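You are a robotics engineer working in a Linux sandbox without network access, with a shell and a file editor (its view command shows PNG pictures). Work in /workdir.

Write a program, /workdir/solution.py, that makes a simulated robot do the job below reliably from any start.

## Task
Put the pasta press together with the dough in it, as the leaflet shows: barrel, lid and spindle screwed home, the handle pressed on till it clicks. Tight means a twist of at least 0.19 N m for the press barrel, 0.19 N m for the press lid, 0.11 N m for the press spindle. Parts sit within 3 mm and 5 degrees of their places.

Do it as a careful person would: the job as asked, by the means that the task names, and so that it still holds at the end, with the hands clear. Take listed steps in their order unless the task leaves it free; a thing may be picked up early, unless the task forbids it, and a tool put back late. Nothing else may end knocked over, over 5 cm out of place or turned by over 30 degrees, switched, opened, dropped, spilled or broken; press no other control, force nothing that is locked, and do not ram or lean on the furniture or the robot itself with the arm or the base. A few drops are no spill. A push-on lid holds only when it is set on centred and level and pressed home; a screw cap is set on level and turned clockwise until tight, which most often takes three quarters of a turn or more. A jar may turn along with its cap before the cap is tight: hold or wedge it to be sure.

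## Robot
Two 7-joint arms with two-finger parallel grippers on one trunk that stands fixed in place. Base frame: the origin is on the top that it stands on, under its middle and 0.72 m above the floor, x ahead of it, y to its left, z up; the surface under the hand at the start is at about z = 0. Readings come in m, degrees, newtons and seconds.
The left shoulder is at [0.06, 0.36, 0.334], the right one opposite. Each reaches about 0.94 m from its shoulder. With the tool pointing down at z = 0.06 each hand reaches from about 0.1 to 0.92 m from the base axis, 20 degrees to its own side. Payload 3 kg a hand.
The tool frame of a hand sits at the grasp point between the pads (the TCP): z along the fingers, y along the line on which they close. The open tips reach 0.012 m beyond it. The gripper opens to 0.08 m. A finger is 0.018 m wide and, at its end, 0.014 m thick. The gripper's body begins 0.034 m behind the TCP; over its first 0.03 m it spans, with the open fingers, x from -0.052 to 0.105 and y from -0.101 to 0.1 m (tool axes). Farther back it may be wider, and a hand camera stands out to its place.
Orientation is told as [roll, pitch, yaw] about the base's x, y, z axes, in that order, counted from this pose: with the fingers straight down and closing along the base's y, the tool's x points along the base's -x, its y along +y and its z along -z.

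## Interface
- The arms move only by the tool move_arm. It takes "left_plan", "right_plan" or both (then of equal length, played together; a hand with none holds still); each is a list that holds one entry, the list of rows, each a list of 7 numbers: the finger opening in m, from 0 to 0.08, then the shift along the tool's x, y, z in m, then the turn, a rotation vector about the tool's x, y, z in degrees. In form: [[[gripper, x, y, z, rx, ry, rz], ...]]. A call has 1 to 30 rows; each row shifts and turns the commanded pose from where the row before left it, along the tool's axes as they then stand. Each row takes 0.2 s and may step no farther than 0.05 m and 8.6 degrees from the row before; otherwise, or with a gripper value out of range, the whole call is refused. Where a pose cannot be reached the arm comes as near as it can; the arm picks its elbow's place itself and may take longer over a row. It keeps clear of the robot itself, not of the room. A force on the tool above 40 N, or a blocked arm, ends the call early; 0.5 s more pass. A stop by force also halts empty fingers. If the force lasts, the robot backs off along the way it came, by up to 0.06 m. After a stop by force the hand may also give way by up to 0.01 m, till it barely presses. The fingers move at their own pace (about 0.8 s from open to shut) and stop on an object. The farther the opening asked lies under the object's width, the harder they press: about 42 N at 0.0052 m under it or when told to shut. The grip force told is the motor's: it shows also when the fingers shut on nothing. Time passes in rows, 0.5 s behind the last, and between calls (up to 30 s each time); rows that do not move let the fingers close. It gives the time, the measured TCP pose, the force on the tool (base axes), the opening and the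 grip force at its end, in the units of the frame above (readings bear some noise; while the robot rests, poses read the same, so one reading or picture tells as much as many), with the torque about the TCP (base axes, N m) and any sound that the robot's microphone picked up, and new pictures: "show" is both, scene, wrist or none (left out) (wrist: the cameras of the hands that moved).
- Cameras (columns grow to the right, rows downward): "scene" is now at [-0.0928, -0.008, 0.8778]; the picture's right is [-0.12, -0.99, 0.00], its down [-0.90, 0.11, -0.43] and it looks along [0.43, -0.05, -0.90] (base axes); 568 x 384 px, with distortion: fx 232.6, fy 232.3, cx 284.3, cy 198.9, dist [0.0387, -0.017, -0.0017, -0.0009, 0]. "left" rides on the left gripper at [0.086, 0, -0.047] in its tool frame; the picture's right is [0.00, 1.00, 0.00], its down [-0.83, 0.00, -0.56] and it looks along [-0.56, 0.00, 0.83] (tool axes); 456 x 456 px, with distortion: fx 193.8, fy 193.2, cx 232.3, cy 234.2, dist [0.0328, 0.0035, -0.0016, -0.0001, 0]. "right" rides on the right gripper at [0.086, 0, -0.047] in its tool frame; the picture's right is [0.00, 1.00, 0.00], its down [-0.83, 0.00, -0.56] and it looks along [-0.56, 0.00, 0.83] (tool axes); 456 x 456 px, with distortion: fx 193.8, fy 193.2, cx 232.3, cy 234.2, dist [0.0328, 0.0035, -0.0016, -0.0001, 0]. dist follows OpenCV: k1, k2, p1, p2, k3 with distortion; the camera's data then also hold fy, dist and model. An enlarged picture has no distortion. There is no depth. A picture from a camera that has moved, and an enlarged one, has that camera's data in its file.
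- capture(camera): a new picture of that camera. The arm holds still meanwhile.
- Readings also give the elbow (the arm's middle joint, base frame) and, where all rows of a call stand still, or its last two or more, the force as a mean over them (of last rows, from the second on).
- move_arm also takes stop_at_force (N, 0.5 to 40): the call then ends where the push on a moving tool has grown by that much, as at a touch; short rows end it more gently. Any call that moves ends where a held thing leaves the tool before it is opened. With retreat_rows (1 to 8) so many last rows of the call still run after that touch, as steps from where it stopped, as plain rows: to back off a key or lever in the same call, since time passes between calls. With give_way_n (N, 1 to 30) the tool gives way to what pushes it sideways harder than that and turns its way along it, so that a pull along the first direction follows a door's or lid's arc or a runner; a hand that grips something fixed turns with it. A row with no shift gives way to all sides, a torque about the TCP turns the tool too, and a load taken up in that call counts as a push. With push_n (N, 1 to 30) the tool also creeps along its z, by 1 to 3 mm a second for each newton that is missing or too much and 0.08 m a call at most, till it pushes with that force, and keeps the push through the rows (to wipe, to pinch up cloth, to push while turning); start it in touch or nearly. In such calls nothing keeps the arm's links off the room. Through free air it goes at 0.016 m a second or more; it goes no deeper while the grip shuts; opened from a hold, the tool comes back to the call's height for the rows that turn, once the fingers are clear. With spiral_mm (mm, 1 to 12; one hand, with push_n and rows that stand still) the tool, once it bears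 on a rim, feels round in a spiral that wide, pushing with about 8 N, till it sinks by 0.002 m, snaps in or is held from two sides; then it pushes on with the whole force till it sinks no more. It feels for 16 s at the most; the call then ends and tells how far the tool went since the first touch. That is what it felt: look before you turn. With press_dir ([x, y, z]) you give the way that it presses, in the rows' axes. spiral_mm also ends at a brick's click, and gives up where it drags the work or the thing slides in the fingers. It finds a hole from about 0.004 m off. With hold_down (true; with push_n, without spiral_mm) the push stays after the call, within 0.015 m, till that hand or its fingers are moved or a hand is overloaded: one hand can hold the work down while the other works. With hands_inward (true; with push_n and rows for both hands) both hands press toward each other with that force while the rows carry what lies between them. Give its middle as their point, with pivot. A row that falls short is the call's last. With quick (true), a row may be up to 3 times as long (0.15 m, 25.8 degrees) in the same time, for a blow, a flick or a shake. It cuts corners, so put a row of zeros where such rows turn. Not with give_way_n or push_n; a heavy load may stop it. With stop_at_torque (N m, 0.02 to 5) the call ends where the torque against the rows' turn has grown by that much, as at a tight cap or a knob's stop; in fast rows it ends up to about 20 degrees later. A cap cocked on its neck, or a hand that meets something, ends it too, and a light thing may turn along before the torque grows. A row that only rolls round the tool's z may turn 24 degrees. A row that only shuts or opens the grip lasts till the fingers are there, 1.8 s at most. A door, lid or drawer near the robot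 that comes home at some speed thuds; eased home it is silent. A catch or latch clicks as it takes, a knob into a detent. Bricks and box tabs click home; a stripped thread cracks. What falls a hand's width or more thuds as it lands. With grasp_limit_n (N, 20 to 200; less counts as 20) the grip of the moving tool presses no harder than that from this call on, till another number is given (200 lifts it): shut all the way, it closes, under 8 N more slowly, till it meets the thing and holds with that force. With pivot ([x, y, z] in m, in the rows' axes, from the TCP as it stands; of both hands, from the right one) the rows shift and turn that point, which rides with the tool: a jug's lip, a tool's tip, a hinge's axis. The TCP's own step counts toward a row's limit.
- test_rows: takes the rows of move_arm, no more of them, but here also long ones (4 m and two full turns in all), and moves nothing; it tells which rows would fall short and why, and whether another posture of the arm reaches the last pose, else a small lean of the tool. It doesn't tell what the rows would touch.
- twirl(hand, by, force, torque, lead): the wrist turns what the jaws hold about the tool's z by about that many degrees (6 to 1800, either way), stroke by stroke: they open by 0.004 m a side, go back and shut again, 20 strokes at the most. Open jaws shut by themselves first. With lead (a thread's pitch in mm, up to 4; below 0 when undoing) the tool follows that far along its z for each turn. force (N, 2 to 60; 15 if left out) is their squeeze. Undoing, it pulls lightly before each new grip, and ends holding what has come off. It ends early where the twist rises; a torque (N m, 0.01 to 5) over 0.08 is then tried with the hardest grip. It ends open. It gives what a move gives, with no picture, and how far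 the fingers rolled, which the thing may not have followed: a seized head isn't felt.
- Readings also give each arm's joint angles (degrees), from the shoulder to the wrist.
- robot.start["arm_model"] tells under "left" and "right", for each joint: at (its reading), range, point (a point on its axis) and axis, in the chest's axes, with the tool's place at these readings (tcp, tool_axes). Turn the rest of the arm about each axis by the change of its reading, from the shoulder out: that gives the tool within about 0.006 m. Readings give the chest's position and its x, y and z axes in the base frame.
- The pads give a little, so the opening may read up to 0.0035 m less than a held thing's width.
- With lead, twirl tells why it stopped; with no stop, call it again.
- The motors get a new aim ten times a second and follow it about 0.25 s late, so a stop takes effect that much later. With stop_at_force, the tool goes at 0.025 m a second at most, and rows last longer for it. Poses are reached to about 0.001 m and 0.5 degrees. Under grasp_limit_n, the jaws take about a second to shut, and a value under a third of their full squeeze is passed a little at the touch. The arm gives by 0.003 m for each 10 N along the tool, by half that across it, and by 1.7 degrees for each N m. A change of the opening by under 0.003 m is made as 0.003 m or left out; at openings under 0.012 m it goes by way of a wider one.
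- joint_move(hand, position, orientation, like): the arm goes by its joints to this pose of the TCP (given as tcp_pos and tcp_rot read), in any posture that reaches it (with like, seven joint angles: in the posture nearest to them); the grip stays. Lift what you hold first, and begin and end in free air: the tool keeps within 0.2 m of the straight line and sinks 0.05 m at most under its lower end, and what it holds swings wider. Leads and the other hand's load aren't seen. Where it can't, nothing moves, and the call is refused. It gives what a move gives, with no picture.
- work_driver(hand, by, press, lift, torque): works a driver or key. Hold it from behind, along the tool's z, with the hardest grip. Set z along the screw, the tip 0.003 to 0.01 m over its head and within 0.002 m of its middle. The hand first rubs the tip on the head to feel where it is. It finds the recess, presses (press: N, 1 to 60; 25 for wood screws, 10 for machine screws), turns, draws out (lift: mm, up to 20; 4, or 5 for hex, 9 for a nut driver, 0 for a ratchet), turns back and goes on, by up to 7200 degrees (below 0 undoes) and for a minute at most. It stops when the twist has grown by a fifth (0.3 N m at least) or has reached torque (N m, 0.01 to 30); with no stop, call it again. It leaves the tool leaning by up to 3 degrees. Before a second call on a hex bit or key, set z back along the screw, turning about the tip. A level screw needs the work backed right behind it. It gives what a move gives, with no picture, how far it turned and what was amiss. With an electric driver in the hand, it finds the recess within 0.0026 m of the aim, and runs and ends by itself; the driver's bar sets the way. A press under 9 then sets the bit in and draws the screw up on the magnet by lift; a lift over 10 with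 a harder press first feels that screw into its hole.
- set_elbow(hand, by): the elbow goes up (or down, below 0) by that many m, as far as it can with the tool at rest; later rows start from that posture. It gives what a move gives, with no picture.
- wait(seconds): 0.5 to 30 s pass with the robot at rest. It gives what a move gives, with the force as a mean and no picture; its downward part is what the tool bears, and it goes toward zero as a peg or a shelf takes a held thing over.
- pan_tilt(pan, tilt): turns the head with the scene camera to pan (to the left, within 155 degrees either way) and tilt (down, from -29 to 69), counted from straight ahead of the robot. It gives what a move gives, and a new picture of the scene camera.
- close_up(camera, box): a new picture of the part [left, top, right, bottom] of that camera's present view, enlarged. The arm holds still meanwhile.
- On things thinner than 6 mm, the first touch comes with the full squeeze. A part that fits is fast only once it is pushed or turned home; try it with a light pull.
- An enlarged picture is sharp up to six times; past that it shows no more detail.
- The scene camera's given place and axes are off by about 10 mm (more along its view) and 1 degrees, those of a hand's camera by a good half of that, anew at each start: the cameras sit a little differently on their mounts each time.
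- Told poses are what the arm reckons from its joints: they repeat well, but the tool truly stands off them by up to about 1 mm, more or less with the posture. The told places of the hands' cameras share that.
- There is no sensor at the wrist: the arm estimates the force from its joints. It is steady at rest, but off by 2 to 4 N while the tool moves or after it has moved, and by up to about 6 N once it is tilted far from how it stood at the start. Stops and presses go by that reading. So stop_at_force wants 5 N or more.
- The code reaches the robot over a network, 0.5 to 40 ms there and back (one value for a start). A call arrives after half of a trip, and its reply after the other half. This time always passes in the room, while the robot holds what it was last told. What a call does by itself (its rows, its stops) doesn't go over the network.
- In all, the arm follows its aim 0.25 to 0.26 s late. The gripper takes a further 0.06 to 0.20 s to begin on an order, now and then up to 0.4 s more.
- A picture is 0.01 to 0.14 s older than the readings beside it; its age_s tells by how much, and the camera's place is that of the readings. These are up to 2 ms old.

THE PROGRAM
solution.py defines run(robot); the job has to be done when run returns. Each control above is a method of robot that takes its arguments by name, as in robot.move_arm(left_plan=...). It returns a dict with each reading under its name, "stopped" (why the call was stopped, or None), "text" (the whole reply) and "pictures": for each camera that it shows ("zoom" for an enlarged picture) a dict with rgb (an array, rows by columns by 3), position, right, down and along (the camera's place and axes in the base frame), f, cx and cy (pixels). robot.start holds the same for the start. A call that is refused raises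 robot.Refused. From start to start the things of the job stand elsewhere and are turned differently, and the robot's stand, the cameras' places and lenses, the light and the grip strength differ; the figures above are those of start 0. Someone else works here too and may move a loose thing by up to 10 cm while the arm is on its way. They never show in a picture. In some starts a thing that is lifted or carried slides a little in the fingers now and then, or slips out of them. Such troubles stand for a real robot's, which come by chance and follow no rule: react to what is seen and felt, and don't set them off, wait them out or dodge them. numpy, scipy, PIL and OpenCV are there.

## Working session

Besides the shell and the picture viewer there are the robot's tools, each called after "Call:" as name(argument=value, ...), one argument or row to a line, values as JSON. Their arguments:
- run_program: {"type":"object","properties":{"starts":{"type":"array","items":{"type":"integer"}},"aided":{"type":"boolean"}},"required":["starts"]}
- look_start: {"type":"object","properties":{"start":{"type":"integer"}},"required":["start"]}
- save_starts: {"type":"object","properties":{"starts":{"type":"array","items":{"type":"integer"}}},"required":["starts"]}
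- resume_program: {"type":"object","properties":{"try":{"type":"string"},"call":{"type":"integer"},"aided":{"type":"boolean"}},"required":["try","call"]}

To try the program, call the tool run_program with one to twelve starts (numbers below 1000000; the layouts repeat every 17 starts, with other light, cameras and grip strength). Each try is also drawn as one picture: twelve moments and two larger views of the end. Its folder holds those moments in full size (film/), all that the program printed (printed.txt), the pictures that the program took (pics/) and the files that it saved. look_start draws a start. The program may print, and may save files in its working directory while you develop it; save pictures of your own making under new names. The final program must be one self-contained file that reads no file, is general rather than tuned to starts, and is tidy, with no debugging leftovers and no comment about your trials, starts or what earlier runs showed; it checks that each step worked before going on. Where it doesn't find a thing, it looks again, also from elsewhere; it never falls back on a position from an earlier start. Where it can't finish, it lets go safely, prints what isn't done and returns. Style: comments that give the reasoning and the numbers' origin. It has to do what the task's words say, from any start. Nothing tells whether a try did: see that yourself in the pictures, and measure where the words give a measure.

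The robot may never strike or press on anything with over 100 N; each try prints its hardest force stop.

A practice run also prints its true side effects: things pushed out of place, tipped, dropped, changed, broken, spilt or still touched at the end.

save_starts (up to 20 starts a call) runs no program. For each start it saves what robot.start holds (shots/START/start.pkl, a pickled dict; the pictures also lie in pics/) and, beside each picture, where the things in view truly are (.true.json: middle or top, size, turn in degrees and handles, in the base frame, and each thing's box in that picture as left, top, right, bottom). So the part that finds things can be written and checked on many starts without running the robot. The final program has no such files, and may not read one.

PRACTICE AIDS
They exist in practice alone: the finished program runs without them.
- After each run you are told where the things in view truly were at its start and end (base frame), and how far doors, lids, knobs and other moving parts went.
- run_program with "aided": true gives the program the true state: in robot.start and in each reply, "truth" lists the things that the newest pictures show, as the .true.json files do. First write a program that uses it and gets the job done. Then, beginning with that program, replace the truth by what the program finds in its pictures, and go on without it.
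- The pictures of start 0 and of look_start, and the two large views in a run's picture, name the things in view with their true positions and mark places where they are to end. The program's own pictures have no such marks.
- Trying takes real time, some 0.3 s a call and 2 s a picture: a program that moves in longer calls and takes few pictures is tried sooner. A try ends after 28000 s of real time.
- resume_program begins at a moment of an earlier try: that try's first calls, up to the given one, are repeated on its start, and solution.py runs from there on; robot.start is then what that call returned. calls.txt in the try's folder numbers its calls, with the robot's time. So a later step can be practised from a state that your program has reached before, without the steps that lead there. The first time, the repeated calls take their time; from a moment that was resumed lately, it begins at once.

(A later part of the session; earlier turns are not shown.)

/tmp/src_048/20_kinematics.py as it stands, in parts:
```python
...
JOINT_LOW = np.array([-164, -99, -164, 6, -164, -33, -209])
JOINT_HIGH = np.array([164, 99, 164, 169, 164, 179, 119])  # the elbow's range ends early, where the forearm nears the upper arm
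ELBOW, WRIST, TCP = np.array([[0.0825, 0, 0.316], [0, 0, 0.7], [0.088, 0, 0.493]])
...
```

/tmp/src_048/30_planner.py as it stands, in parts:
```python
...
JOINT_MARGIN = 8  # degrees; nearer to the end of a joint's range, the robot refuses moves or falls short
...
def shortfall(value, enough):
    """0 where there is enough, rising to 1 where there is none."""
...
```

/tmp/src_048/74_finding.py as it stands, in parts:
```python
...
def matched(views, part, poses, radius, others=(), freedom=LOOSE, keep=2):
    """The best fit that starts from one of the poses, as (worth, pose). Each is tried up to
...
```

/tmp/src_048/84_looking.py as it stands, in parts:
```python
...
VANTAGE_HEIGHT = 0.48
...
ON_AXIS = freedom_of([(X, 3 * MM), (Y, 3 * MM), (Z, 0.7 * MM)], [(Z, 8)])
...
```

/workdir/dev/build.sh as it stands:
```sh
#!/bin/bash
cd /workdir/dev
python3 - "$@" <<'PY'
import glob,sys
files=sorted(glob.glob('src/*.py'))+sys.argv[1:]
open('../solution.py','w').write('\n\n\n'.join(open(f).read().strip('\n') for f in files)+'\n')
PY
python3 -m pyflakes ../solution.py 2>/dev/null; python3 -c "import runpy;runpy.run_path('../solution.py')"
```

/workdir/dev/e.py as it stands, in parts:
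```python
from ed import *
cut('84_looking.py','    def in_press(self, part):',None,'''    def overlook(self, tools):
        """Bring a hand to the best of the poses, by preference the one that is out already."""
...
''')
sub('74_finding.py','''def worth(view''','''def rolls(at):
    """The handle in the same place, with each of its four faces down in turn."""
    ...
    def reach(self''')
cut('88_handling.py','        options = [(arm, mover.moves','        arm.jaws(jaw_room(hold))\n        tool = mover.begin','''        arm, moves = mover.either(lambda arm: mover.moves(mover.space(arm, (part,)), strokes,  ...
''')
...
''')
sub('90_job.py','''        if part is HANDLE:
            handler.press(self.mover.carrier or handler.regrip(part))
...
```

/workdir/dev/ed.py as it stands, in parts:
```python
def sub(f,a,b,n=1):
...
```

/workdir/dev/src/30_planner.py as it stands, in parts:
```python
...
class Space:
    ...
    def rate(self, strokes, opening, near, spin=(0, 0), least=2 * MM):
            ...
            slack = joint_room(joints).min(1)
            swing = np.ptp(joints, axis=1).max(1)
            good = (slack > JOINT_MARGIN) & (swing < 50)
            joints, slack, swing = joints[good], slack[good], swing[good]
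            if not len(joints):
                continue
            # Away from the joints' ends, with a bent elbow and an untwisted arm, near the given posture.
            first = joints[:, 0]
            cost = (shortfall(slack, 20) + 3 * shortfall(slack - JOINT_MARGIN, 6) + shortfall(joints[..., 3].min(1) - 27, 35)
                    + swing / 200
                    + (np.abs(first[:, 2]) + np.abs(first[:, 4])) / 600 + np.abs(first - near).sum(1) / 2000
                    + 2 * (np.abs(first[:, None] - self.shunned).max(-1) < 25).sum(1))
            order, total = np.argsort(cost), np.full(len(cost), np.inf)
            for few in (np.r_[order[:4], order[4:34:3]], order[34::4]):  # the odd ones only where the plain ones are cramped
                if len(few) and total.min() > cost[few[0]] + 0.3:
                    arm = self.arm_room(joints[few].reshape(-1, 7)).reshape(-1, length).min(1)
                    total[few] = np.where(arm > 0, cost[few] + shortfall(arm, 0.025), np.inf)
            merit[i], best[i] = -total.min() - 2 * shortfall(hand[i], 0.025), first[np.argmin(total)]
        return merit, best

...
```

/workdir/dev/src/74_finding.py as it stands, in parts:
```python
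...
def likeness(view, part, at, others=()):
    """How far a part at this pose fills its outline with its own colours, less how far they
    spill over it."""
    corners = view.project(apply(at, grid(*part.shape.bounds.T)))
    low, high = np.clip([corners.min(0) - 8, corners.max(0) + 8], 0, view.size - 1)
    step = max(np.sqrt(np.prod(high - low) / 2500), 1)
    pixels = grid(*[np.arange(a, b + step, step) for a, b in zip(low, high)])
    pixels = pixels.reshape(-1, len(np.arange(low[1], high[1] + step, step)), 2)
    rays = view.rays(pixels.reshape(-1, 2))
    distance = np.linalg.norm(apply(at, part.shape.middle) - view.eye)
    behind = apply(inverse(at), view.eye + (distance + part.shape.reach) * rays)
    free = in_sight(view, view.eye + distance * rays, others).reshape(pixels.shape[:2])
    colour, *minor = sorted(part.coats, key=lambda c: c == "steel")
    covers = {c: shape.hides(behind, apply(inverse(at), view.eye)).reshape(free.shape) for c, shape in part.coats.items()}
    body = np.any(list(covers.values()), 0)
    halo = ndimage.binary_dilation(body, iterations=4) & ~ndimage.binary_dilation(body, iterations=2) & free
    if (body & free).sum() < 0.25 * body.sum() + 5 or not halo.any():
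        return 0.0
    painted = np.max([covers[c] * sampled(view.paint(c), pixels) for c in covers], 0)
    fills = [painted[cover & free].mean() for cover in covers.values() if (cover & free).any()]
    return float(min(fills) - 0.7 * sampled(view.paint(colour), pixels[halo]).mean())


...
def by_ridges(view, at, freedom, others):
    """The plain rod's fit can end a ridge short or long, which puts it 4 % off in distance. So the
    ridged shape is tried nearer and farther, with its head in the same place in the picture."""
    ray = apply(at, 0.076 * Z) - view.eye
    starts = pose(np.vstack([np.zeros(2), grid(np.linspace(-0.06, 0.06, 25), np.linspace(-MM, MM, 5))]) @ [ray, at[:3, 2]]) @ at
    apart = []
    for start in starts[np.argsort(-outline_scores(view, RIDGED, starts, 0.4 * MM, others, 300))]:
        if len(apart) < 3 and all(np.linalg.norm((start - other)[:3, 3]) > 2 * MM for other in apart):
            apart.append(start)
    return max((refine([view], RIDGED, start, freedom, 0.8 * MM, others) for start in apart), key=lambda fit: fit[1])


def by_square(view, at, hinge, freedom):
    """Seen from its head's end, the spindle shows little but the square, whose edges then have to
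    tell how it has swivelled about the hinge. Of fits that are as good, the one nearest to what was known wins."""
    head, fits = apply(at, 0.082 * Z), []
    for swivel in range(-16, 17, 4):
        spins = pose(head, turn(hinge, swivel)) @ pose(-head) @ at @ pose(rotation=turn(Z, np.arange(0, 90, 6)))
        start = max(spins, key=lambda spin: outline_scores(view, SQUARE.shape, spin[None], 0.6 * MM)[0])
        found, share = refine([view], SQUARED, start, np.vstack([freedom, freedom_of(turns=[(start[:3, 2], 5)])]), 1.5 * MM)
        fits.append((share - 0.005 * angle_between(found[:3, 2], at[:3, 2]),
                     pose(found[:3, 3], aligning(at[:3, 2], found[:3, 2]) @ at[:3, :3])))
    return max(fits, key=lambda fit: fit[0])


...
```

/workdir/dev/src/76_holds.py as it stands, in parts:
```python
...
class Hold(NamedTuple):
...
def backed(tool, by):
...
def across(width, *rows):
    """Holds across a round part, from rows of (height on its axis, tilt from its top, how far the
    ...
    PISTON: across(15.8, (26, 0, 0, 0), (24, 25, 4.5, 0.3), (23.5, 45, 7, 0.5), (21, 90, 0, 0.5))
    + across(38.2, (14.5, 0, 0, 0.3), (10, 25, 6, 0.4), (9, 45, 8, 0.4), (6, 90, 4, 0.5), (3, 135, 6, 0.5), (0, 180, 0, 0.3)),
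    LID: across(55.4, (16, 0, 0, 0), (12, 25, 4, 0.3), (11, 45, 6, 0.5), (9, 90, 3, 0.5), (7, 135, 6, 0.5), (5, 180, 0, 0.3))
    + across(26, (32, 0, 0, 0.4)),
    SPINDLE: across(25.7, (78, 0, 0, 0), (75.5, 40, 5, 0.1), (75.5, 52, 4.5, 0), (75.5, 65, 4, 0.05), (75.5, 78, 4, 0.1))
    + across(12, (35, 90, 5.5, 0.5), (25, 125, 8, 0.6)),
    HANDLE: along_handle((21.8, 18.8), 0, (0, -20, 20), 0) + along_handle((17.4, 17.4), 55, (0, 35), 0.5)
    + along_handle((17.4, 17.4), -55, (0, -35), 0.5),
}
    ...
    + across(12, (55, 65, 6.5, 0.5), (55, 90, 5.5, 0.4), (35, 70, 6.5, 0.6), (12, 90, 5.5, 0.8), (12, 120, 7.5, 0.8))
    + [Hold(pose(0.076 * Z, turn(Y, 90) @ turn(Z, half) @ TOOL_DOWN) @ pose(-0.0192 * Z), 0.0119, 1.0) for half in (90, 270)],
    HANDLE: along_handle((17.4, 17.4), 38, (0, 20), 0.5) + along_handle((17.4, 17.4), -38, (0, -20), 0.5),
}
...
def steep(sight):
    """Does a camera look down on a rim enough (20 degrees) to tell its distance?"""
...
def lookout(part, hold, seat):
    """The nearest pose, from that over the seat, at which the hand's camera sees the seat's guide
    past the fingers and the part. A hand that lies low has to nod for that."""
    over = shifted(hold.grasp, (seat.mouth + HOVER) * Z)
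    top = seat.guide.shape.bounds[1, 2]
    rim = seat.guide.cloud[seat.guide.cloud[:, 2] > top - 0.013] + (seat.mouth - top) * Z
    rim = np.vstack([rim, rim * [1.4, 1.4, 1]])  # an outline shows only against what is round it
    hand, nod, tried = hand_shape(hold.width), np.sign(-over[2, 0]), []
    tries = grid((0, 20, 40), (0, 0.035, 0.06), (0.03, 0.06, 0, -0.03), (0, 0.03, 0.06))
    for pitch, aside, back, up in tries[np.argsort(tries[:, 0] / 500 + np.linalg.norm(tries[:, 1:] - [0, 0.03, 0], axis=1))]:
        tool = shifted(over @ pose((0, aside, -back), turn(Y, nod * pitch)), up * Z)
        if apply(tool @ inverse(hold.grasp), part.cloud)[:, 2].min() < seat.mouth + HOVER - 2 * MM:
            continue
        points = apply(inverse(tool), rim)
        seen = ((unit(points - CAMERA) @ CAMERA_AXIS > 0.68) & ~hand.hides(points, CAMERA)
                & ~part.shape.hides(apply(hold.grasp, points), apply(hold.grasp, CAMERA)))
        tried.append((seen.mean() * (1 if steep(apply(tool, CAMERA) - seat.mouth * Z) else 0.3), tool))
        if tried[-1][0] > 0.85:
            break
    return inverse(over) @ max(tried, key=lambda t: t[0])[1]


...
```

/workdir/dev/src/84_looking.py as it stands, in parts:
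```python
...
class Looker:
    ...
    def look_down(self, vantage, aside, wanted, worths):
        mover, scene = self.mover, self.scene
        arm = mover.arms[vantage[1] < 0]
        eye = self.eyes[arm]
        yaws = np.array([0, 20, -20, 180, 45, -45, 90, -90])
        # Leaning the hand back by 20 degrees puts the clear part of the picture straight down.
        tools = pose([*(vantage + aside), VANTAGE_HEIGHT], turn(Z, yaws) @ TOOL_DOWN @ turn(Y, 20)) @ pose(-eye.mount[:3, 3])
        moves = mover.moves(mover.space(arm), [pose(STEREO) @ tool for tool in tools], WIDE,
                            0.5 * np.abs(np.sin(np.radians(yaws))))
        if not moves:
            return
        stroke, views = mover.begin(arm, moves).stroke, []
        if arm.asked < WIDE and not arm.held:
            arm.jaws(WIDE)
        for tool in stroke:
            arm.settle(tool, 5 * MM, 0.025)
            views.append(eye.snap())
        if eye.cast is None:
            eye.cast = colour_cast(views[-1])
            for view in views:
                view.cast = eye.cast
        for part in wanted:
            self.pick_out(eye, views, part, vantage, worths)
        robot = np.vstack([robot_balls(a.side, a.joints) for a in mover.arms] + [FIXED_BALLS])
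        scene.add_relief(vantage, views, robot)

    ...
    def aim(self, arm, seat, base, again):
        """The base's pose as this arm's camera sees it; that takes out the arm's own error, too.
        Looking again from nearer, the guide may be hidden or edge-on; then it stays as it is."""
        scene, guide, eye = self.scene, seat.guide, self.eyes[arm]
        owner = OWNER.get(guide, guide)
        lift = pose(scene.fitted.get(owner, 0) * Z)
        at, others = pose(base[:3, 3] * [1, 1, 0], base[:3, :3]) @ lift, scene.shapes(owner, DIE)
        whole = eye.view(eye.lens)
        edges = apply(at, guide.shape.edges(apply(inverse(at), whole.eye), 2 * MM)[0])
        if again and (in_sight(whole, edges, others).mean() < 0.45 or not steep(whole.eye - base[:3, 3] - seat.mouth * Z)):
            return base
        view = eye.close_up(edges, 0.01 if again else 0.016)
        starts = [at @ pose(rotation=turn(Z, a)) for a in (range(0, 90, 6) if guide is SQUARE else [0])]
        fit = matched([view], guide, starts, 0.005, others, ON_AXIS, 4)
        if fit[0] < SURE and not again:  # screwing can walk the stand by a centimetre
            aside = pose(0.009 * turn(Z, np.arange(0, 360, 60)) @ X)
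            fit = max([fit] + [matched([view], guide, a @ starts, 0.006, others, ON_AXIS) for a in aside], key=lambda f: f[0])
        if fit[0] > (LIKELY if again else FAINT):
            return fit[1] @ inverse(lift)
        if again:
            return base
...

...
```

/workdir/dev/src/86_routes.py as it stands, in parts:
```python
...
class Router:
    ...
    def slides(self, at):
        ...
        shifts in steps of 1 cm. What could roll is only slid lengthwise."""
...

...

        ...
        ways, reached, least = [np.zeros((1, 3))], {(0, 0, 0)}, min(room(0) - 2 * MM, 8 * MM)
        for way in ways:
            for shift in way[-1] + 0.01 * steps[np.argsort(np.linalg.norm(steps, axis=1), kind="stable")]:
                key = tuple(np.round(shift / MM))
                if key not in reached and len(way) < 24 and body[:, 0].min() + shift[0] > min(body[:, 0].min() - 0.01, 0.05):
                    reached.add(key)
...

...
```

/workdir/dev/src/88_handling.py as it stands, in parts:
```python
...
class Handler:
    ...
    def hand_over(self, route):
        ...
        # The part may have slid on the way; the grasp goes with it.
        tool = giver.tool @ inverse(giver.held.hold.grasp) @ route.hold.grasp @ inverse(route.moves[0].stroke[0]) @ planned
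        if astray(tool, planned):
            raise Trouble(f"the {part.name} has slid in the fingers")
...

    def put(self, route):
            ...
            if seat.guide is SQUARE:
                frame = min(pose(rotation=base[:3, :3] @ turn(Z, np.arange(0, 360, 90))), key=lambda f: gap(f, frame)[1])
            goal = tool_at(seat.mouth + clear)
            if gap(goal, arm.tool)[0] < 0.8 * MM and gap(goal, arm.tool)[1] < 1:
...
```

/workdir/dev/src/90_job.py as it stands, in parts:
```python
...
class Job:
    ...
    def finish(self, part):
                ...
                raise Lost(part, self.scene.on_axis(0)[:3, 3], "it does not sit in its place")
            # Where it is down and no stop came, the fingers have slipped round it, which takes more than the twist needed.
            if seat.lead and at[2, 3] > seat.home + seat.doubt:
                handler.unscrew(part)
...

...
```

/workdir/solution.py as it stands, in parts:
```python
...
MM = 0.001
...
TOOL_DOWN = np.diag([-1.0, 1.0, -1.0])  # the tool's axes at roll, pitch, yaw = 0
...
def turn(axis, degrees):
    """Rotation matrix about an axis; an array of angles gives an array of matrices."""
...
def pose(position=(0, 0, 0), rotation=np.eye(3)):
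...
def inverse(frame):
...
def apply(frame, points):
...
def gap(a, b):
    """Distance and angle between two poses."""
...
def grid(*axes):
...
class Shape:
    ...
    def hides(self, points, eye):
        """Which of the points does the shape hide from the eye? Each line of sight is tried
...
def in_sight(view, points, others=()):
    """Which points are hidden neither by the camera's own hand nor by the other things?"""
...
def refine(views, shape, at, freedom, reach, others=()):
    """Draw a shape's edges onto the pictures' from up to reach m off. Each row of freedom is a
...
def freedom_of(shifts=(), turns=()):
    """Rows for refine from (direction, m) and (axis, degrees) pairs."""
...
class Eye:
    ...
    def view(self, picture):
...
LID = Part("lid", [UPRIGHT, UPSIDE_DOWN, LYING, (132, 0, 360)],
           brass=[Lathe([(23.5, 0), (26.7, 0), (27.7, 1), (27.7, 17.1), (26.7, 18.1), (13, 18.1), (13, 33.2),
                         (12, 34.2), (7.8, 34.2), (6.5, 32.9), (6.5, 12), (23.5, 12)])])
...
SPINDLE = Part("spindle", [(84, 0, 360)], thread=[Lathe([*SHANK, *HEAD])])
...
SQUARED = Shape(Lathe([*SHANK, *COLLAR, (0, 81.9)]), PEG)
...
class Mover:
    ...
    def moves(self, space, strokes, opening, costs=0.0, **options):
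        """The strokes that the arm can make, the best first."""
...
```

```bash
cd /workdir/dev; cat > /tmp/p91.py <<'EOF'
from ed import *
sub('20_kinematics.py',"JOINT_HIGH = np.array([164, 99, 164, 169, 164, 179, 119])  # the elbow's range ends early, where the forearm nears the upper arm",
"JOINT_HIGH = np.array([164, 99, 164, 169, 164, 179, 119])  # the elbow ends early: the forearm nears the upper arm")
sub('30_planner.py','''            cost = (shortfall(slack, 20) + 3 * shortfall(slack - JOINT_MARGIN, 6) + shortfall(joints[..., 3].min(1) - 27, 35)
                    + swing / 200
''','''            cost = (shortfall(slack, 20) + 3 * shortfall(slack - JOINT_MARGIN, 6)
                    + shortfall(joints[..., 3].min(1) - 27, 35) + swing / 200
''')
sub('30_planner.py','''            for few in (np.r_[order[:4], order[4:34:3]], order[34::4]):  # the odd ones only where the plain ones are cramped
''','''            # The odd postures are tried only where the plain ones are cramped.
            for few in (np.r_[order[:4], order[4:34:3]], order[34::4]):
''')
sub('74_finding.py','''    colour, *minor = sorted(part.coats, key=lambda c: c == "steel")
    covers = {c: shape.hides(behind, apply(inverse(at), view.eye)).reshape(free.shape) for c, shape in part.coats.items()}
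''','''    colour, eye = min(part.coats, key=lambda c: c == "steel"), apply(inverse(at), view.eye)
    covers = {c: shape.hides(behind, eye).reshape(free.shape) for c, shape in part.coats.items()}
''')
sub('74_finding.py','''    starts = pose(np.vstack([np.zeros(2), grid(np.linspace(-0.06, 0.06, 25), np.linspace(-MM, MM, 5))]) @ [ray, at[:3, 2]]) @ at
''','''    shifts = np.vstack([np.zeros(2), grid(np.linspace(-0.06, 0.06, 25), np.linspace(-MM, MM, 5))])
    starts = pose(shifts @ [ray, at[:3, 2]]) @ at
''')
sub('74_finding.py','''        found, share = refine([view], SQUARED, start, np.vstack([freedom, freedom_of(turns=[(start[:3, 2], 5)])]), 1.5 * MM)
''','''        spinning = np.vstack([freedom, freedom_of(turns=[(start[:3, 2], 5)])])
        found, share = refine([view], SQUARED, start, spinning, 1.5 * MM)
''')
sub('76_holds.py','''(6, 90, 4, 0.5), (3, 135, 6, 0.5), (0, 180, 0, 0.3)),
    LID: across(55.4, (16, 0, 0, 0), (12, 25, 4, 0.3), (11, 45, 6, 0.5), (9, 90, 3, 0.5), (7, 135, 6, 0.5), (5, 180, 0, 0.3))
    + across(26, (32, 0, 0, 0.4)),
    SPINDLE: across(25.7, (78, 0, 0, 0), (75.5, 40, 5, 0.1), (75.5, 52, 4.5, 0), (75.5, 65, 4, 0.05), (75.5, 78, 4, 0.1))
    + across(12, (35, 90, 5.5, 0.5), (25, 125, 8, 0.6)),
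''','''(6, 90, 4, 0.5), (3, 135, 6, 0.5),
             (0, 180, 0, 0.3)),
    LID: across(55.4, (16, 0, 0, 0), (12, 25, 4, 0.3), (11, 45, 6, 0.5), (9, 90, 3, 0.5), (7, 135, 6, 0.5),
                (5, 180, 0, 0.3)) + across(26, (32, 0, 0, 0.4)),
    SPINDLE: across(25.7, (78, 0, 0, 0), (75.5, 40, 5, 0.1), (75.5, 52, 4.5, 0), (75.5, 65, 4, 0.05),
                    (75.5, 78, 4, 0.1)) + across(12, (35, 90, 5.5, 0.5), (25, 125, 8, 0.6)),
''')
sub('76_holds.py','''    + [Hold(pose(0.076 * Z, turn(Y, 90) @ turn(Z, half) @ TOOL_DOWN) @ pose(-0.0192 * Z), 0.0119, 1.0) for half in (90, 270)],
''','''    + [Hold(backed(pose(0.076 * Z, turn(Y, 90) @ turn(Z, half) @ TOOL_DOWN), 0.0192), 0.0119, 1.0)
       for half in (90, 270)],
''')
sub('76_holds.py','''    for pitch, aside, back, up in tries[np.argsort(tries[:, 0] / 500 + np.linalg.norm(tries[:, 1:] - [0, 0.03, 0], axis=1))]:
''','''    effort = tries[:, 0] / 500 + np.linalg.norm(tries[:, 1:] - [0, 0.03, 0], axis=1)
    for pitch, aside, back, up in tries[np.argsort(effort)]:
''')
sub('84_looking.py','''        tools = pose([*(vantage + aside), VANTAGE_HEIGHT], turn(Z, yaws) @ TOOL_DOWN @ turn(Y, 20)) @ pose(-eye.mount[:3, 3])
''','''        leaning = turn(Z, yaws) @ TOOL_DOWN @ turn(Y, 20)
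        tools = pose([*(vantage + aside), VANTAGE_HEIGHT], leaning) @ pose(-eye.mount[:3, 3])
''')
sub('84_looking.py','''        if again and (in_sight(whole, edges, others).mean() < 0.45 or not steep(whole.eye - base[:3, 3] - seat.mouth * Z)):
''','''        if again and (in_sight(whole, edges, others).mean() < 0.45
                      or not steep(whole.eye - base[:3, 3] - seat.mouth * Z)):
''')
sub('84_looking.py','''            fit = max([fit] + [matched([view], guide, a @ starts, 0.006, others, ON_AXIS) for a in aside], key=lambda f: f[0])
''','''            fits = [matched([view], guide, a @ starts, 0.006, others, ON_AXIS) for a in aside]
            fit = max([fit, *fits], key=lambda f: f[0])
''')
sub('86_routes.py','''        for way in ways:
            for shift in way[-1] + 0.01''','''        nearest = min(-0.01, 0.05 - body[:, 0].min())  # toward the robot it stays 5 cm ahead of the post's middle
        for way in ways:
            for shift in way[-1] + 0.01''')
sub('86_routes.py','''body[:, 0].min() + shift[0] > min(body[:, 0].min() - 0.01, 0.05):''','''shift[0] > nearest:''')
sub('88_handling.py','''        tool = giver.tool @ inverse(giver.held.hold.grasp) @ route.hold.grasp @ inverse(route.moves[0].stroke[0]) @ planned
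''','''        expected = route.moves[0].stroke[0] @ inverse(route.hold.grasp)
        tool = giver.tool @ inverse(giver.held.hold.grasp) @ inverse(expected) @ planned
''')
sub('88_handling.py','''                frame = min(pose(rotation=base[:3, :3] @ turn(Z, np.arange(0, 360, 90))), key=lambda f: gap(f, frame)[1])
''','''                quarters = pose(rotation=base[:3, :3] @ turn(Z, np.arange(0, 360, 90)))
                frame = min(quarters, key=lambda quarter: gap(quarter, frame)[1])
''')
sub('90_job.py','''            # Where it is down and no stop came, the fingers have slipped round it, which takes more than the twist needed.
''','''            # If it is down and no stop came, the fingers have slipped round it: that takes more than the twist needed.
''')
EOF
PYTHONPATH=. python3 /tmp/p91.py; awk 'length>120{print FILENAME":"FNR": "$0}' src/*.py; grep -n "nearest = " -B3 -A7 src/86_routes.py; ./build.sh; cp ../solution.py /tmp/clean_049.py; ./build.sh dbg.py
```

```text
189-        rolls = self.part is not HANDLE and abs(at[2, 2]) < 0.9
190-        steps = np.outer((1, -1), at[:3, 2] * [1, 1, 0]) if rolls else grid((0, 1, -1), (0, 1, -1), [0])[1:]
191-        ways, reached, least = [np.zeros((1, 3))], {(0, 0, 0)}, min(room(0) - 2 * MM, 8 * MM)
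192:        nearest = min(-0.01, 0.05 - body[:, 0].min())  # toward the robot it stays 5 cm ahead of the post's middle
193-        for way in ways:
194-            for shift in way[-1] + 0.01 * steps[np.argsort(np.linalg.norm(steps, axis=1), kind="stable")]:
195-                key = tuple(np.round(shift / MM))
196-                if key not in reached and len(way) < 24 and shift[0] > nearest:
197-                    reached.add(key)
198-                    ways += [np.vstack([way, shift])] * int(room(shift) > least)
199-        return ways[1:]
```

Call:
run_program(
  starts=[8500,8502,8503,8504,8505,8506,8508,8509,8510,8512,8515,8516],
)

```text
start 8500: the program ran to its end; ended at 777 s after 416 calls; force stops 0; side effects: none; picture: runs/049_start8500/film.png
truly, at the start (base frame, m): pasta press stand middle [0.389, -0.037, 0.055], turned -11.0 degrees; bronze pasta die middle [0.307, 0.162, 0.008], turned 10.0 degrees; pasta dough middle [0.444, 0.216, 0.025], turned -94.0 degrees; press piston middle [0.247, 0.04, 0.013], turned 76.0 degrees; press barrel middle [0.184, 0.125, 0.026], turned 20.0 degrees; press lid middle [0.218, -0.228, 0.017], turned 100.0 degrees; press spindle middle [0.505, -0.192, 0.011], turned 117.0 degrees; press handle middle [0.179, -0.098, 0.01], turned 156.0 degrees; window handle middle [0.829, -0.194, 0.607], turned to 0.0 degrees (shut 0.0, open 90.0); pasta press leaflet middle [0.643, 0.084, 0.118], turned -92.0 degrees; drying rod middle [0.35, 0.309, 0.017], turned -90.0 degrees; drying rod middle [0.348, 0.349, 0.017], turned -90.0 degrees; drying rod middle [0.355, 0.389, 0.017], turned -90.0 degrees; dough board middle [0.42, 0.16, 0.005], turned -86.0 degrees; drying rod middle [0.345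, 0.269, 0.017], turned -90.0 degrees; rod rest middle [0.35, 0.388, 0.01], turned -90.0 degrees
truly, at the end (base frame, m): pasta press stand middle [0.389, -0.037, 0.055], turned -12.0 degrees; bronze pasta die middle [0.389, -0.037, 0.11], turned 14.0 degrees; pasta dough middle [0.391, -0.036, 0.143], turned -113.0 degrees; press barrel middle [0.389, -0.037, 0.148], turned 75.0 degrees; press lid middle [0.389, -0.037, 0.201], turned -48.0 degrees; press spindle middle [0.389, -0.037, 0.241], turned -32.0 degrees; press handle middle [0.389, -0.037, 0.286], turned 148.0 degrees
truly, parts that move: window handle turns from 0 (shut) to 90 (open) degrees: 0 at the start, 0 to 0 on the way, 0 at the end
The press is together.

start 8502: the program ran to its end; ended at 888 s after 528 calls; force stops 0; side effects: none; picture: runs/049_start8502/film.png
truly, at the start (base frame, m): pasta press stand middle [0.385, -0.088, 0.055], turned -3.0 degrees; bronze pasta die middle [0.247, -0.211, 0.008], turned 175.0 degrees; pasta dough middle [0.272, 0.025, 0.025], turned 173.0 degrees; press piston middle [0.161, -0.266, 0.013], turned -140.0 degrees; press barrel middle [0.182, -0.027, 0.026], turned 180.0 degrees; press lid middle [0.258, -0.29, 0.017], turned -119.0 degrees; press spindle middle [0.425, -0.228, 0.01], turned 174.0 degrees; press handle middle [0.1, -0.173, 0.01], turned 18.0 degrees; spindle holder middle [0.36, -0.28, 0.018], turned -90.0 degrees; pasta press leaflet middle [0.635, -0.105, 0.118], turned -87.0 degrees; rack handle middle [0.209, -0.43, 0.045], turned 0.0 degrees; notched rail middle [0.322, -0.49, 0.036], turned -90.0 degrees; notched rail middle [0.267, -0.49, 0.036], turned -90.0 degrees; drip pan middle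 [0.428, -0.49, 0.013], turned -90.0 degrees; dough board middle [0.42, 0.06, 0.005], turned -86.0 degrees; rail holder middle [0.265, -0.49, 0.01], turned -90.0 degrees
truly, at the end (base frame, m): pasta press stand middle [0.385, -0.088, 0.055], turned -4.0 degrees; press barrel middle [0.385, -0.088, 0.148], turned 100.0 degrees; press lid middle [0.385, -0.088, 0.201], turned -76.0 degrees; press spindle middle [0.385, -0.088, 0.241], turned -17.0 degrees; press handle middle [0.385, -0.088, 0.286], turned 160.0 degrees
The press is together.

start 8503: the program ran to its end; ended at 1138 s after 616 calls; force stops 0; side effects: none; picture: runs/049_start8503/film.png
truly, at the start (base frame, m): pasta press stand middle [0.353, 0.007, 0.055], turned -93.0 degrees; bronze pasta die middle [0.27, -0.211, 0.008], turned 174.0 degrees; pasta dough middle [0.471, 0.093, 0.025], turned -87.0 degrees; press piston middle [0.229, 0.083, 0.013], turned 67.0 degrees; press barrel middle [0.108, 0.083, 0.026], turned -52.0 degrees; press lid middle [0.199, -0.219, 0.017], turned -75.0 degrees; press spindle middle [0.453, -0.055, 0.016], turned -36.0 degrees; press handle middle [0.14, -0.064, 0.01], turned 8.0 degrees; spindle holder middle [0.36, -0.18, 0.018], turned -90.0 degrees; pasta press leaflet middle [0.64, 0.034, 0.118], turned -93.0 degrees; dough board middle [0.42, 0.16, 0.005], turned -86.0 degrees; drying rod middle [0.35, 0.309, 0.017], turned -90.0 degrees; drying rod middle [0.345, 0.269, 0.017], turned -90.0 degrees; drip pan middle [0.428, -0.39, 0.013], turned -90.0 degrees; drying rod middle [0.348, 0.349, 0.017], turned -90.0 degrees; drying rod middle [0.355, 0.389, 0.017], turned -90.0 degrees
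truly, at the end (base frame, m): pasta press stand middle [0.353, 0.007, 0.055], turned -94.0 degrees; press barrel middle [0.353, 0.007, 0.148], turned 26.0 degrees; press lid middle [0.353, 0.007, 0.201], turned 177.0 degrees; press spindle middle [0.353, 0.007, 0.241], turned 116.0 degrees; press handle middle [0.353, 0.007, 0.286], turned 117.0 degrees
The press is together.

start 8504: the program ran to its end; ended at 907 s after 528 calls; force stops 0; side effects: none; picture: runs/049_start8504/film.png
truly, at the start (base frame, m): pasta press stand middle [0.315, 0.084, 0.055], turned -90.0 degrees; bronze pasta die middle [0.191, 0.17, 0.008], turned 145.0 degrees; pasta dough middle [0.473, 0.118, 0.025], turned 101.0 degrees; press piston middle [0.449, -0.029, 0.013], turned 153.0 degrees; press barrel middle [0.143, 0.071, 0.026], turned 123.0 degrees; press lid middle [0.265, 0.278, 0.017], turned -47.0 degrees; press spindle middle [0.471, -0.112, 0.011], turned 49.0 degrees; press handle middle [0.231, -0.092, 0.01], turned -61.0 degrees; pasta press leaflet middle [0.657, 0.092, 0.118], turned -91.0 degrees; dough board middle [0.42, 0.26, 0.005], turned -86.0 degrees; spindle holder middle [0.36, -0.08, 0.018], turned -90.0 degrees; drying rod middle [0.345, 0.369, 0.017], turned -90.0 degrees; drip pan middle [0.428, -0.29, 0.013], turned -90.0 degrees; drying rod middle [0.35, 0.409, 0.017], turned -90.0 degrees; notched rail middle [0.322, -0.29, 0.036], turned -90.0 degrees; drying rod middle [0.348, 0.449, 0.017], turned -90.0 degrees
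truly, at the end (base frame, m): pasta press stand middle [0.315, 0.084, 0.055], turned -91.0 degrees; bronze pasta die middle [0.315, 0.084, 0.11], turned 130.0 degrees; pasta dough middle [0.315, 0.087, 0.143], turned 130.0 degrees; press barrel middle [0.315, 0.084, 0.148], turned -27.0 degrees; press lid middle [0.315, 0.084, 0.201], turned -48.0 degrees; press handle middle [0.315, 0.084, 0.286], turned 9.0 degrees
The press is together.

start 8505: the program ran to its end; ended at 893 s after 518 calls; force stops 0; side effects: none; picture: runs/049_start8505/film.png
truly, at the start (base frame, m): pasta press stand middle [0.401, -0.011, 0.055], turned -153.0 degrees; bronze pasta die middle [0.172, 0.139, 0.008], turned -144.0 degrees; pasta dough middle [0.302, 0.203, 0.025], turned -61.0 degrees; press piston middle [0.135, -0.092, 0.013], turned 92.0 degrees; press barrel middle [0.159, 0.02, 0.026], turned 1.0 degrees; press lid middle [0.063, -0.133, 0.017], turned -94.0 degrees; press spindle middle [0.256, 0.092, 0.011], turned 142.0 degrees; press handle middle [0.25, -0.063, 0.01], turned 93.0 degrees; pasta press leaflet middle [0.647, 0.005, 0.118], turned -91.0 degrees; spindle holder middle [0.36, -0.18, 0.018], turned -90.0 degrees; drying rod middle [0.35, 0.309, 0.017], turned -90.0 degrees; drying rod middle [0.348, 0.349, 0.017], turned -90.0 degrees; drying rod middle [0.355, 0.389, 0.017], turned -90.0 degrees; drying rod middle [0.345, 0.269, 0.017], turned -90.0 degrees; drying rod middle [0.351, 0.429, 0.017], turned -90.0 degrees; rod rest middle [0.35, 0.388, 0.01], turned -90.0 degrees
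truly, at the end (base frame, m): pasta press stand middle [0.401, -0.011, 0.055], turned -153.0 degrees; bronze pasta die middle [0.402, -0.011, 0.11], turned 150.0 degrees; pasta dough middle [0.4, -0.01, 0.143], turned -62.0 degrees; press barrel middle [0.401, -0.011, 0.148], turned -32.0 degrees; press lid middle [0.401, -0.011, 0.201], turned -96.0 degrees; press spindle middle [0.401, -0.011, 0.241], turned -38.0 degrees; press handle middle [0.401, -0.011, 0.286], turned -39.0 degrees
The press is together.

start 8506: the program ran to its end; ended at 376 s after 237 calls; force stops 0; side effects: none; picture: runs/049_start8506/film.png
truly, at the start (base frame, m): pasta press stand middle [0.407, -0.504, 0.055], turned 7.0 degrees; bronze pasta die middle [0.196, -0.362, 0.008], turned -153.0 degrees; pasta dough middle [0.406, -0.378, 0.017], turned -150.0 degrees; press piston middle [0.267, -0.59, 0.013], turned -103.0 degrees; press barrel middle [0.192, -0.278, 0.026], turned 176.0 degrees; press lid middle [0.281, -0.669, 0.017], turned 103.0 degrees; press spindle middle [0.169, -0.625, 0.01], turned -110.0 degrees; press handle middle [0.188, -0.486, 0.01], turned 170.0 degrees; rack handle middle [0.209, -0.78, 0.045], turned 0.0 degrees; rack handle middle [0.209, -0.9, 0.045], turned 0.0 degrees; notched rail middle [0.267, -0.84, 0.036], turned -90.0 degrees; drying rod middle [0.355, -0.061, 0.017], turned -90.0 degrees; rail holder middle [0.265, -0.84, 0.01], turned -90.0 degrees; drying rod middle [0.351, -0.021, 0.017], turned -90.0 degrees; drying rod middle [0.348, -0.101, 0.017], turned -90.0 degrees; rod rest middle [0.35, -0.062, 0.01], turned -90.0 degrees
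truly, at the end (base frame, m): pasta press stand middle [0.407, -0.504, 0.055], turned 7.0 degrees; bronze pasta die middle [0.172, -0.408, 0.008], turned -152.0 degrees; pasta dough middle [0.406, -0.378, 0.017], turned -150.0 degrees; press piston middle [0.267, -0.59, 0.013], turned -103.0 degrees; press barrel middle [0.192, -0.278, 0.026], turned 176.0 degrees; press lid middle [0.281, -0.669, 0.017], turned 103.0 degrees; press spindle middle [0.169, -0.625, 0.01], turned -110.0 degrees; press handle middle [0.188, -0.486, 0.01], turned 170.0 degrees
truly, parts that move: window handle turns from 0 (shut) to 90 (open) degrees: 0 at the start, 0 to 0 on the way, 0 at the end
too many troubles
too many troubles

start 8508: the program ran to its end; ended at 1101 s after 533 calls; force stops 0; side effects: none; picture: runs/049_start8508/film.png
truly, at the start (base frame, m): pasta press stand middle [0.36, -0.085, 0.055], turned 180.0 degrees; bronze pasta die middle [0.304, 0.069, 0.008], turned -113.0 degrees; pasta dough middle [0.433, -0.201, 0.025], turned -29.0 degrees; press piston middle [0.178, 0.096, 0.013], turned 12.0 degrees; press barrel middle [0.144, 0.006, 0.026], turned -163.0 degrees; press lid middle [0.261, -0.306, 0.017], turned -29.0 degrees; press spindle middle [0.077, -0.122, 0.01], turned 157.0 degrees; press handle middle [0.187, -0.183, 0.01], turned -178.0 degrees; drip pan middle [0.428, -0.49, 0.013], turned -90.0 degrees; notched rail middle [0.322, -0.49, 0.036], turned -90.0 degrees; spindle holder middle [0.36, -0.28, 0.018], turned -90.0 degrees; pasta press leaflet middle [0.609, -0.138, 0.118], turned -91.0 degrees; notched rail middle [0.267, -0.49, 0.036], turned -90.0 degrees; rail holder middle [0.265,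 -0.49, 0.01], turned -90.0 degrees; dough board middle [0.42, 0.06, 0.005], turned -86.0 degrees
truly, at the end (base frame, m): pasta press stand middle [0.36, -0.085, 0.055], turned 179.0 degrees; bronze pasta die middle [0.36, -0.085, 0.11], turned -159.0 degrees; press piston middle [0.36, -0.085, 0.181], turned -63.0 degrees; press barrel middle [0.36, -0.085, 0.148], turned 75.0 degrees; press lid middle [0.36, -0.085, 0.201], turned 31.0 degrees; press spindle middle [0.36, -0.085, 0.241], turned -81.0 degrees; press handle middle [0.36, -0.085, 0.286], turned 98.0 degrees
The press is together.

start 8509: the program ran to its end; ended at 1188 s after 591 calls; force stops 0; side effects: none; picture: runs/049_start8509/film.png
truly, at the start (base frame, m): pasta press stand middle [0.355, -0.122, 0.055], turned -97.0 degrees; bronze pasta die middle [0.116, -0.082, 0.008], turned 179.0 degrees; pasta dough middle [0.504, 0.034, 0.021], turned 79.0 degrees; press piston middle [0.28, 0.048, 0.013], turned 179.0 degrees; press barrel middle [0.189, 0.063, 0.026], turned -3.0 degrees; press lid middle [0.167, -0.241, 0.017], turned -64.0 degrees; press spindle middle [0.226, -0.061, 0.01], turned -148.0 degrees; press handle middle [0.48, -0.131, 0.01], turned -96.0 degrees; pasta press leaflet middle [0.641, -0.155, 0.118], turned -91.0 degrees; spindle holder middle [0.36, -0.28, 0.018], turned -90.0 degrees; drip pan middle [0.428, -0.49, 0.013], turned -90.0 degrees; notched rail middle [0.322, -0.49, 0.036], turned -90.0 degrees; notched rail middle [0.267, -0.49, 0.036], turned -90.0 degrees; rack handle middle [0.209, -0.43, 0.045], turned 0.0 degrees; drying rod middle [0.35, 0.209, 0.017], turned -90.0 degrees; rail holder middle [0.265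, -0.49, 0.01], turned -90.0 degrees
truly, at the end (base frame, m): pasta press stand middle [0.355, -0.122, 0.055], turned -98.0 degrees; press barrel middle [0.355, -0.122, 0.148], turned -89.0 degrees; press lid middle [0.355, -0.122, 0.201], turned -101.0 degrees; press spindle middle [0.355, -0.122, 0.241], turned -58.0 degrees; press handle middle [0.355, -0.122, 0.286], turned 125.0 degrees
truly, parts that move: window sash turns from 0 (shut) to 80 (open) degrees: 0 at the start, 0 to 0 on the way, 0 at the end
The press is together.

start 8510: the program ran to its end; ended at 898 s after 441 calls; force stops 0; side effects: none; picture: runs/049_start8510/film.png
truly, at the start (base frame, m): pasta press stand middle [0.406, -0.051, 0.055], turned -8.0 degrees; bronze pasta die middle [0.205, -0.112, 0.008], turned 55.0 degrees; pasta dough middle [0.141, -0.063, 0.025], turned -74.0 degrees; press piston middle [0.291, 0.192, 0.013], turned 112.0 degrees; press barrel middle [0.15, 0.203, 0.026], turned 144.0 degrees; press lid middle [0.185, -0.219, 0.017], turned 76.0 degrees; press spindle middle [0.284, -0.214, 0.011], turned -22.0 degrees; press handle middle [0.203, 0.079, 0.01], turned 151.0 degrees; dough board middle [0.42, 0.16, 0.005], turned -86.0 degrees; drying rod middle [0.345, 0.269, 0.017], turned -90.0 degrees; pasta press leaflet middle [0.654, -0.004, 0.118], turned -91.0 degrees; drying rod middle [0.35, 0.309, 0.017], turned -90.0 degrees; drying rod middle [0.348, 0.349, 0.017], turned -90.0 degrees; drying rod middle [0.355, 0.389, 0.017], turned -90.0 degrees; rod rest middle [0.35, 0.388, 0.01], turned -90.0 degrees; drip pan middle [0.428, -0.39, 0.013], turned -90.0 degrees
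truly, at the end (base frame, m): pasta press stand middle [0.406, -0.051, 0.055], turned -9.0 degrees; press piston middle [0.406, -0.051, 0.181], turned 86.0 degrees; press barrel middle [0.406, -0.051, 0.148], turned 100.0 degrees; press lid middle [0.406, -0.051, 0.201], turned -60.0 degrees; press spindle middle [0.406, -0.051, 0.241], turned 49.0 degrees; press handle middle [0.406, -0.051, 0.286], turned 141.0 degrees
The press is together.

start 8512: the program ran to its end; ended at 982 s after 506 calls; force stops 0; side effects: none; picture: runs/049_start8512/film.png
truly, at the start (base frame, m): pasta press stand middle [0.417, 0.072, 0.055], turned -99.0 degrees; bronze pasta die middle [0.25, 0.272, 0.008], turned -176.0 degrees; pasta dough middle [0.314, 0.234, 0.025], turned 91.0 degrees; press piston middle [0.244, -0.106, 0.013], turned -110.0 degrees; press barrel middle [0.07, 0.219, 0.026], turned -153.0 degrees; press lid middle [0.272, 0.133, 0.017], turned 119.0 degrees; press spindle middle [0.272, -0.006, 0.011], turned -28.0 degrees; press handle middle [0.126, -0.022, 0.01], turned -43.0 degrees; drying rod middle [0.351, 0.529, 0.017], turned -90.0 degrees; drying rod middle [0.355, 0.489, 0.017], turned -90.0 degrees; drying rod middle [0.346, 0.569, 0.017], turned -90.0 degrees; drying rod middle [0.353, 0.609, 0.017], turned -90.0 degrees; drying rod middle [0.348, 0.449, 0.017], turned -90.0 degrees; rod rest middle [0.35, 0.488, 0.01], turned -90.0 degrees; drying rod middle [0.35, 0.409, 0.017], turned -90.0 degrees; skewer rack leaflet middle [0.649, -0.58, 0.118], turned -90.0 degrees
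truly, at the end (base frame, m): pasta press stand middle [0.417, 0.072, 0.055], turned -99.0 degrees; pasta dough middle [0.414, 0.073, 0.143], turned 83.0 degrees; press piston middle [0.417, 0.072, 0.181], turned -73.0 degrees; press barrel middle [0.417, 0.072, 0.148], turned -50.0 degrees; press lid middle [0.417, 0.072, 0.201], turned 96.0 degrees; press spindle middle [0.417, 0.072, 0.241], turned -110.0 degrees; press handle middle [0.417, 0.072, 0.286], turned 71.0 degrees
truly, parts that move: window handle turns from 0 (shut) to 90 (open) degrees: 0 at the start, 0 to 0 on the way, 0 at the end; window sash turns from 0 (shut) to 80 (open) degrees: 0 at the start, 0 to 0 on the way, 0 at the end
The press is together.

start 8515: the program ran to its end; ended at 1206 s after 632 calls; force stops 0; side effects: none; picture: runs/049_start8515/film.png
truly, at the start (base frame, m): pasta press stand middle [0.326, -0.02, 0.055], turned -81.0 degrees; bronze pasta die middle [0.099, 0.044, 0.008], turned 89.0 degrees; pasta dough middle [0.298, 0.134, 0.025], turned 45.0 degrees; press piston middle [0.094, 0.184, 0.013], turned 77.0 degrees; press barrel middle [0.196, 0.143, 0.026], turned 99.0 degrees; press lid middle [0.27, -0.212, 0.017], turned 12.0 degrees; press spindle middle [0.126, -0.178, 0.011], turned 98.0 degrees; press handle middle [0.145, -0.051, 0.01], turned -150.0 degrees; pasta press leaflet middle [0.625, 0.016, 0.118], turned -85.0 degrees; dough board middle [0.42, 0.16, 0.005], turned -86.0 degrees; drying rod middle [0.35, 0.309, 0.017], turned -90.0 degrees; drying rod middle [0.348, 0.349, 0.017], turned -90.0 degrees; drying rod middle [0.345, 0.269, 0.017], turned -90.0 degrees; drying rod middle [0.355, 0.389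, 0.017], turned -90.0 degrees; spindle holder middle [0.36, -0.18, 0.018], turned -90.0 degrees; rod rest middle [0.35, 0.388, 0.01], turned -90.0 degrees
truly, at the end (base frame, m): pasta press stand middle [0.326, -0.02, 0.055], turned -82.0 degrees; bronze pasta die middle [0.325, -0.02, 0.11], turned 44.0 degrees; pasta dough middle [0.325, -0.022, 0.143], turned 23.0 degrees; press piston middle [0.325, -0.02, 0.181], turned 96.0 degrees; press barrel middle [0.326, -0.02, 0.148], turned 10.0 degrees; press lid middle [0.326, -0.02, 0.201], turned 37.0 degrees; press spindle middle [0.326, -0.02, 0.241], turned -38.0 degrees; press handle middle [0.326, -0.02, 0.286], turned -126.0 degrees
The press is together.

start 8516: the program ran to its end; ended at 1636 s after 1351 calls; force stops 0; side effects: none; picture: runs/049_start8516/film.png
truly, at the start (base frame, m): pasta press stand middle [0.362, -0.135, 0.055], turned -16.0 degrees; bronze pasta die middle [0.279, 0.091, 0.008], turned 78.0 degrees; pasta dough middle [0.173, 0.096, 0.025], turned -18.0 degrees; press piston middle [0.143, -0.016, 0.013], turned 68.0 degrees; press barrel middle [0.143, -0.123, 0.026], turned 106.0 degrees; press lid middle [0.139, -0.245, 0.017], turned 36.0 degrees; press spindle middle [0.27, 0.019, 0.011], turned 65.0 degrees; press handle middle [0.215, -0.146, 0.01], turned -87.0 degrees; pasta press leaflet middle [0.612, -0.154, 0.118], turned -87.0 degrees; dough board middle [0.42, 0.06, 0.005], turned -86.0 degrees; drying rod middle [0.345, 0.169, 0.017], turned -90.0 degrees; spindle holder middle [0.36, -0.28, 0.018], turned -90.0 degrees; drying rod middle [0.35, 0.209, 0.017], turned -90.0 degrees; drying rod middle [0.348, 0.249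, 0.017], turned -90.0 degrees; drying rod middle [0.355, 0.289, 0.017], turned -90.0 degrees; rod rest middle [0.35, 0.288, 0.01], turned -90.0 degrees
truly, at the end (base frame, m): pasta press stand middle [0.362, -0.135, 0.055], turned -17.0 degrees; press barrel middle [0.362, -0.135, 0.148], turned 59.0 degrees; press lid middle [0.362, -0.135, 0.2], turned -63.0 degrees; press spindle middle [0.36, -0.281, 0.052], turned -86.0 degrees; press handle middle [0.215, -0.146, 0.01], turned -87.0 degrees
Stopped: the spindle is nowhere to be seen.
Not done: spindle, handle
```

```bash
cd /workdir/dev; ./sm 49 4; W=200 ./lg 49 8506 '>>>|FIRST|NEXT|REFUSED|locate|stopped' 45
```

```text
== start8500 barrel:3.0 lid:3.0 spindle:4.1  0neg [776 c111] END [] 
== start8502 barrel:2.9 lid:3.0 spindle:4.1  0neg [888 c127] END [] 
[197] barrel: the barrel has slid in the fingers
== start8503 barrel:3.0 lid:2.9 spindle:4.2  0neg [1138 c278] END [] 
[671] spindle: the spindle has slipped out of the fingers
[821] spindle: the spindle has slipped out of the fingers
== start8504 barrel:2.9 lid:3.0 spindle:4.1  0neg [907 c176] END [] 
[610] spindle: the spindle has slipped out of the fingers
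[701] spindle: the spindle has slid in the fingers
[712] spindle: the spindle has slid in the fingers
== start8505 barrel:3.0 lid:3.0 spindle:4.1  0neg [893 c105] END [] 
[592] spindle: the spindle has slid in the fingers
== start8506  0neg [376 c189] END ['die', 'barrel', 'dough', 'piston', 'lid', 'spindle', 'handle'] 
[114] die: no hand can take it
[210] die: the die is not where it was
[238] die: no hand can take it
[261] die: no hand can take it
== start8508 barrel:3.1 lid:2.9 spindle:0.0  0neg [1100 c218] END [] 
[317] dough: the dough is not where it was
[361] dough: the fingers missed the dough
== start8509 barrel:3.0 lid:3.0 spindle:4.0  0neg [1188 c1002] END [] 
[145] barrel: the barrel is not where it was
[888] handle: the handle is not where it was
== start8510 barrel:3.0 lid:3.0 spindle:4.2  0neg [898 c178] END [] 
[205] barrel: the barrel has slid in the fingers
== start8512 barrel:3.0 lid:3.0 spindle:4.1  0neg [982 c164] END [] 
[221] barrel: the barrel is not where it was
[458] dough: the dough has slipped out of the fingers
== start8515 barrel:3.0 lid:3.0 spindle:4.1  0neg [1206 c283] END [] 
[120] die: the die has slipped out of the fingers
[720] spindle: the spindle is not where it was
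[783] spindle: the spindle has slipped out of the fingers
[852] spindle: the spindle has slipped out of the fingers
== start8516 barrel:3.0 lid:3.0  0neg [1636 c412] END ['spindle', 'handle'] 
[121] die: the die has slipped out of the fingers
[676] spindle: the spindle has slid in the fingers
[715] spindle: the spindle has slipped out of the fingers
[1228] spindle: the spindle is not where it was
[114] FIRST die merit -inf
[114] >>> die: no hand can take it
[143] FIRST die merit -15.93 left DRAG q [-134. -68. -136. 64. -2. 71. -68.] seat None 
[176] d001_locate_die w 0.77 at [ 0.1973 -0.3618 0.0005] tilt 0.3 yaw 0 
[195] FIRST die merit -6.64 left hold p[ 1.7 0. 15.6] tilt 25.0 w38 q [-136. -77. -128. 50. -28. 76. 76.] seat None 
[210] d002_locate_die w -0.09 at [ 0.264 -0.354 -0.002] tilt 0.2 yaw 0 
[210] >>> die: the die is not where it was
[238] FIRST die merit -inf
[238] >>> die: no hand can take it
[261] FIRST die merit -inf
[261] >>> die: no hand can take it
[277] FIRST die merit -inf
[277] >>> die: no hand can take it
[298] FIRST die merit -inf
[298] >>> die: no hand can take it
[313] FIRST die merit -inf
[313] >>> die: no hand can take it
[329] FIRST die merit -inf
[329] >>> die: no hand can take it
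[346] FIRST die merit -inf
[346] >>> die: no hand can take it
[364] FIRST die merit -inf
[364] >>> die: no hand can take it
[376] >>> Not done: die, barrel, dough, piston, lid, spindle, handle
```

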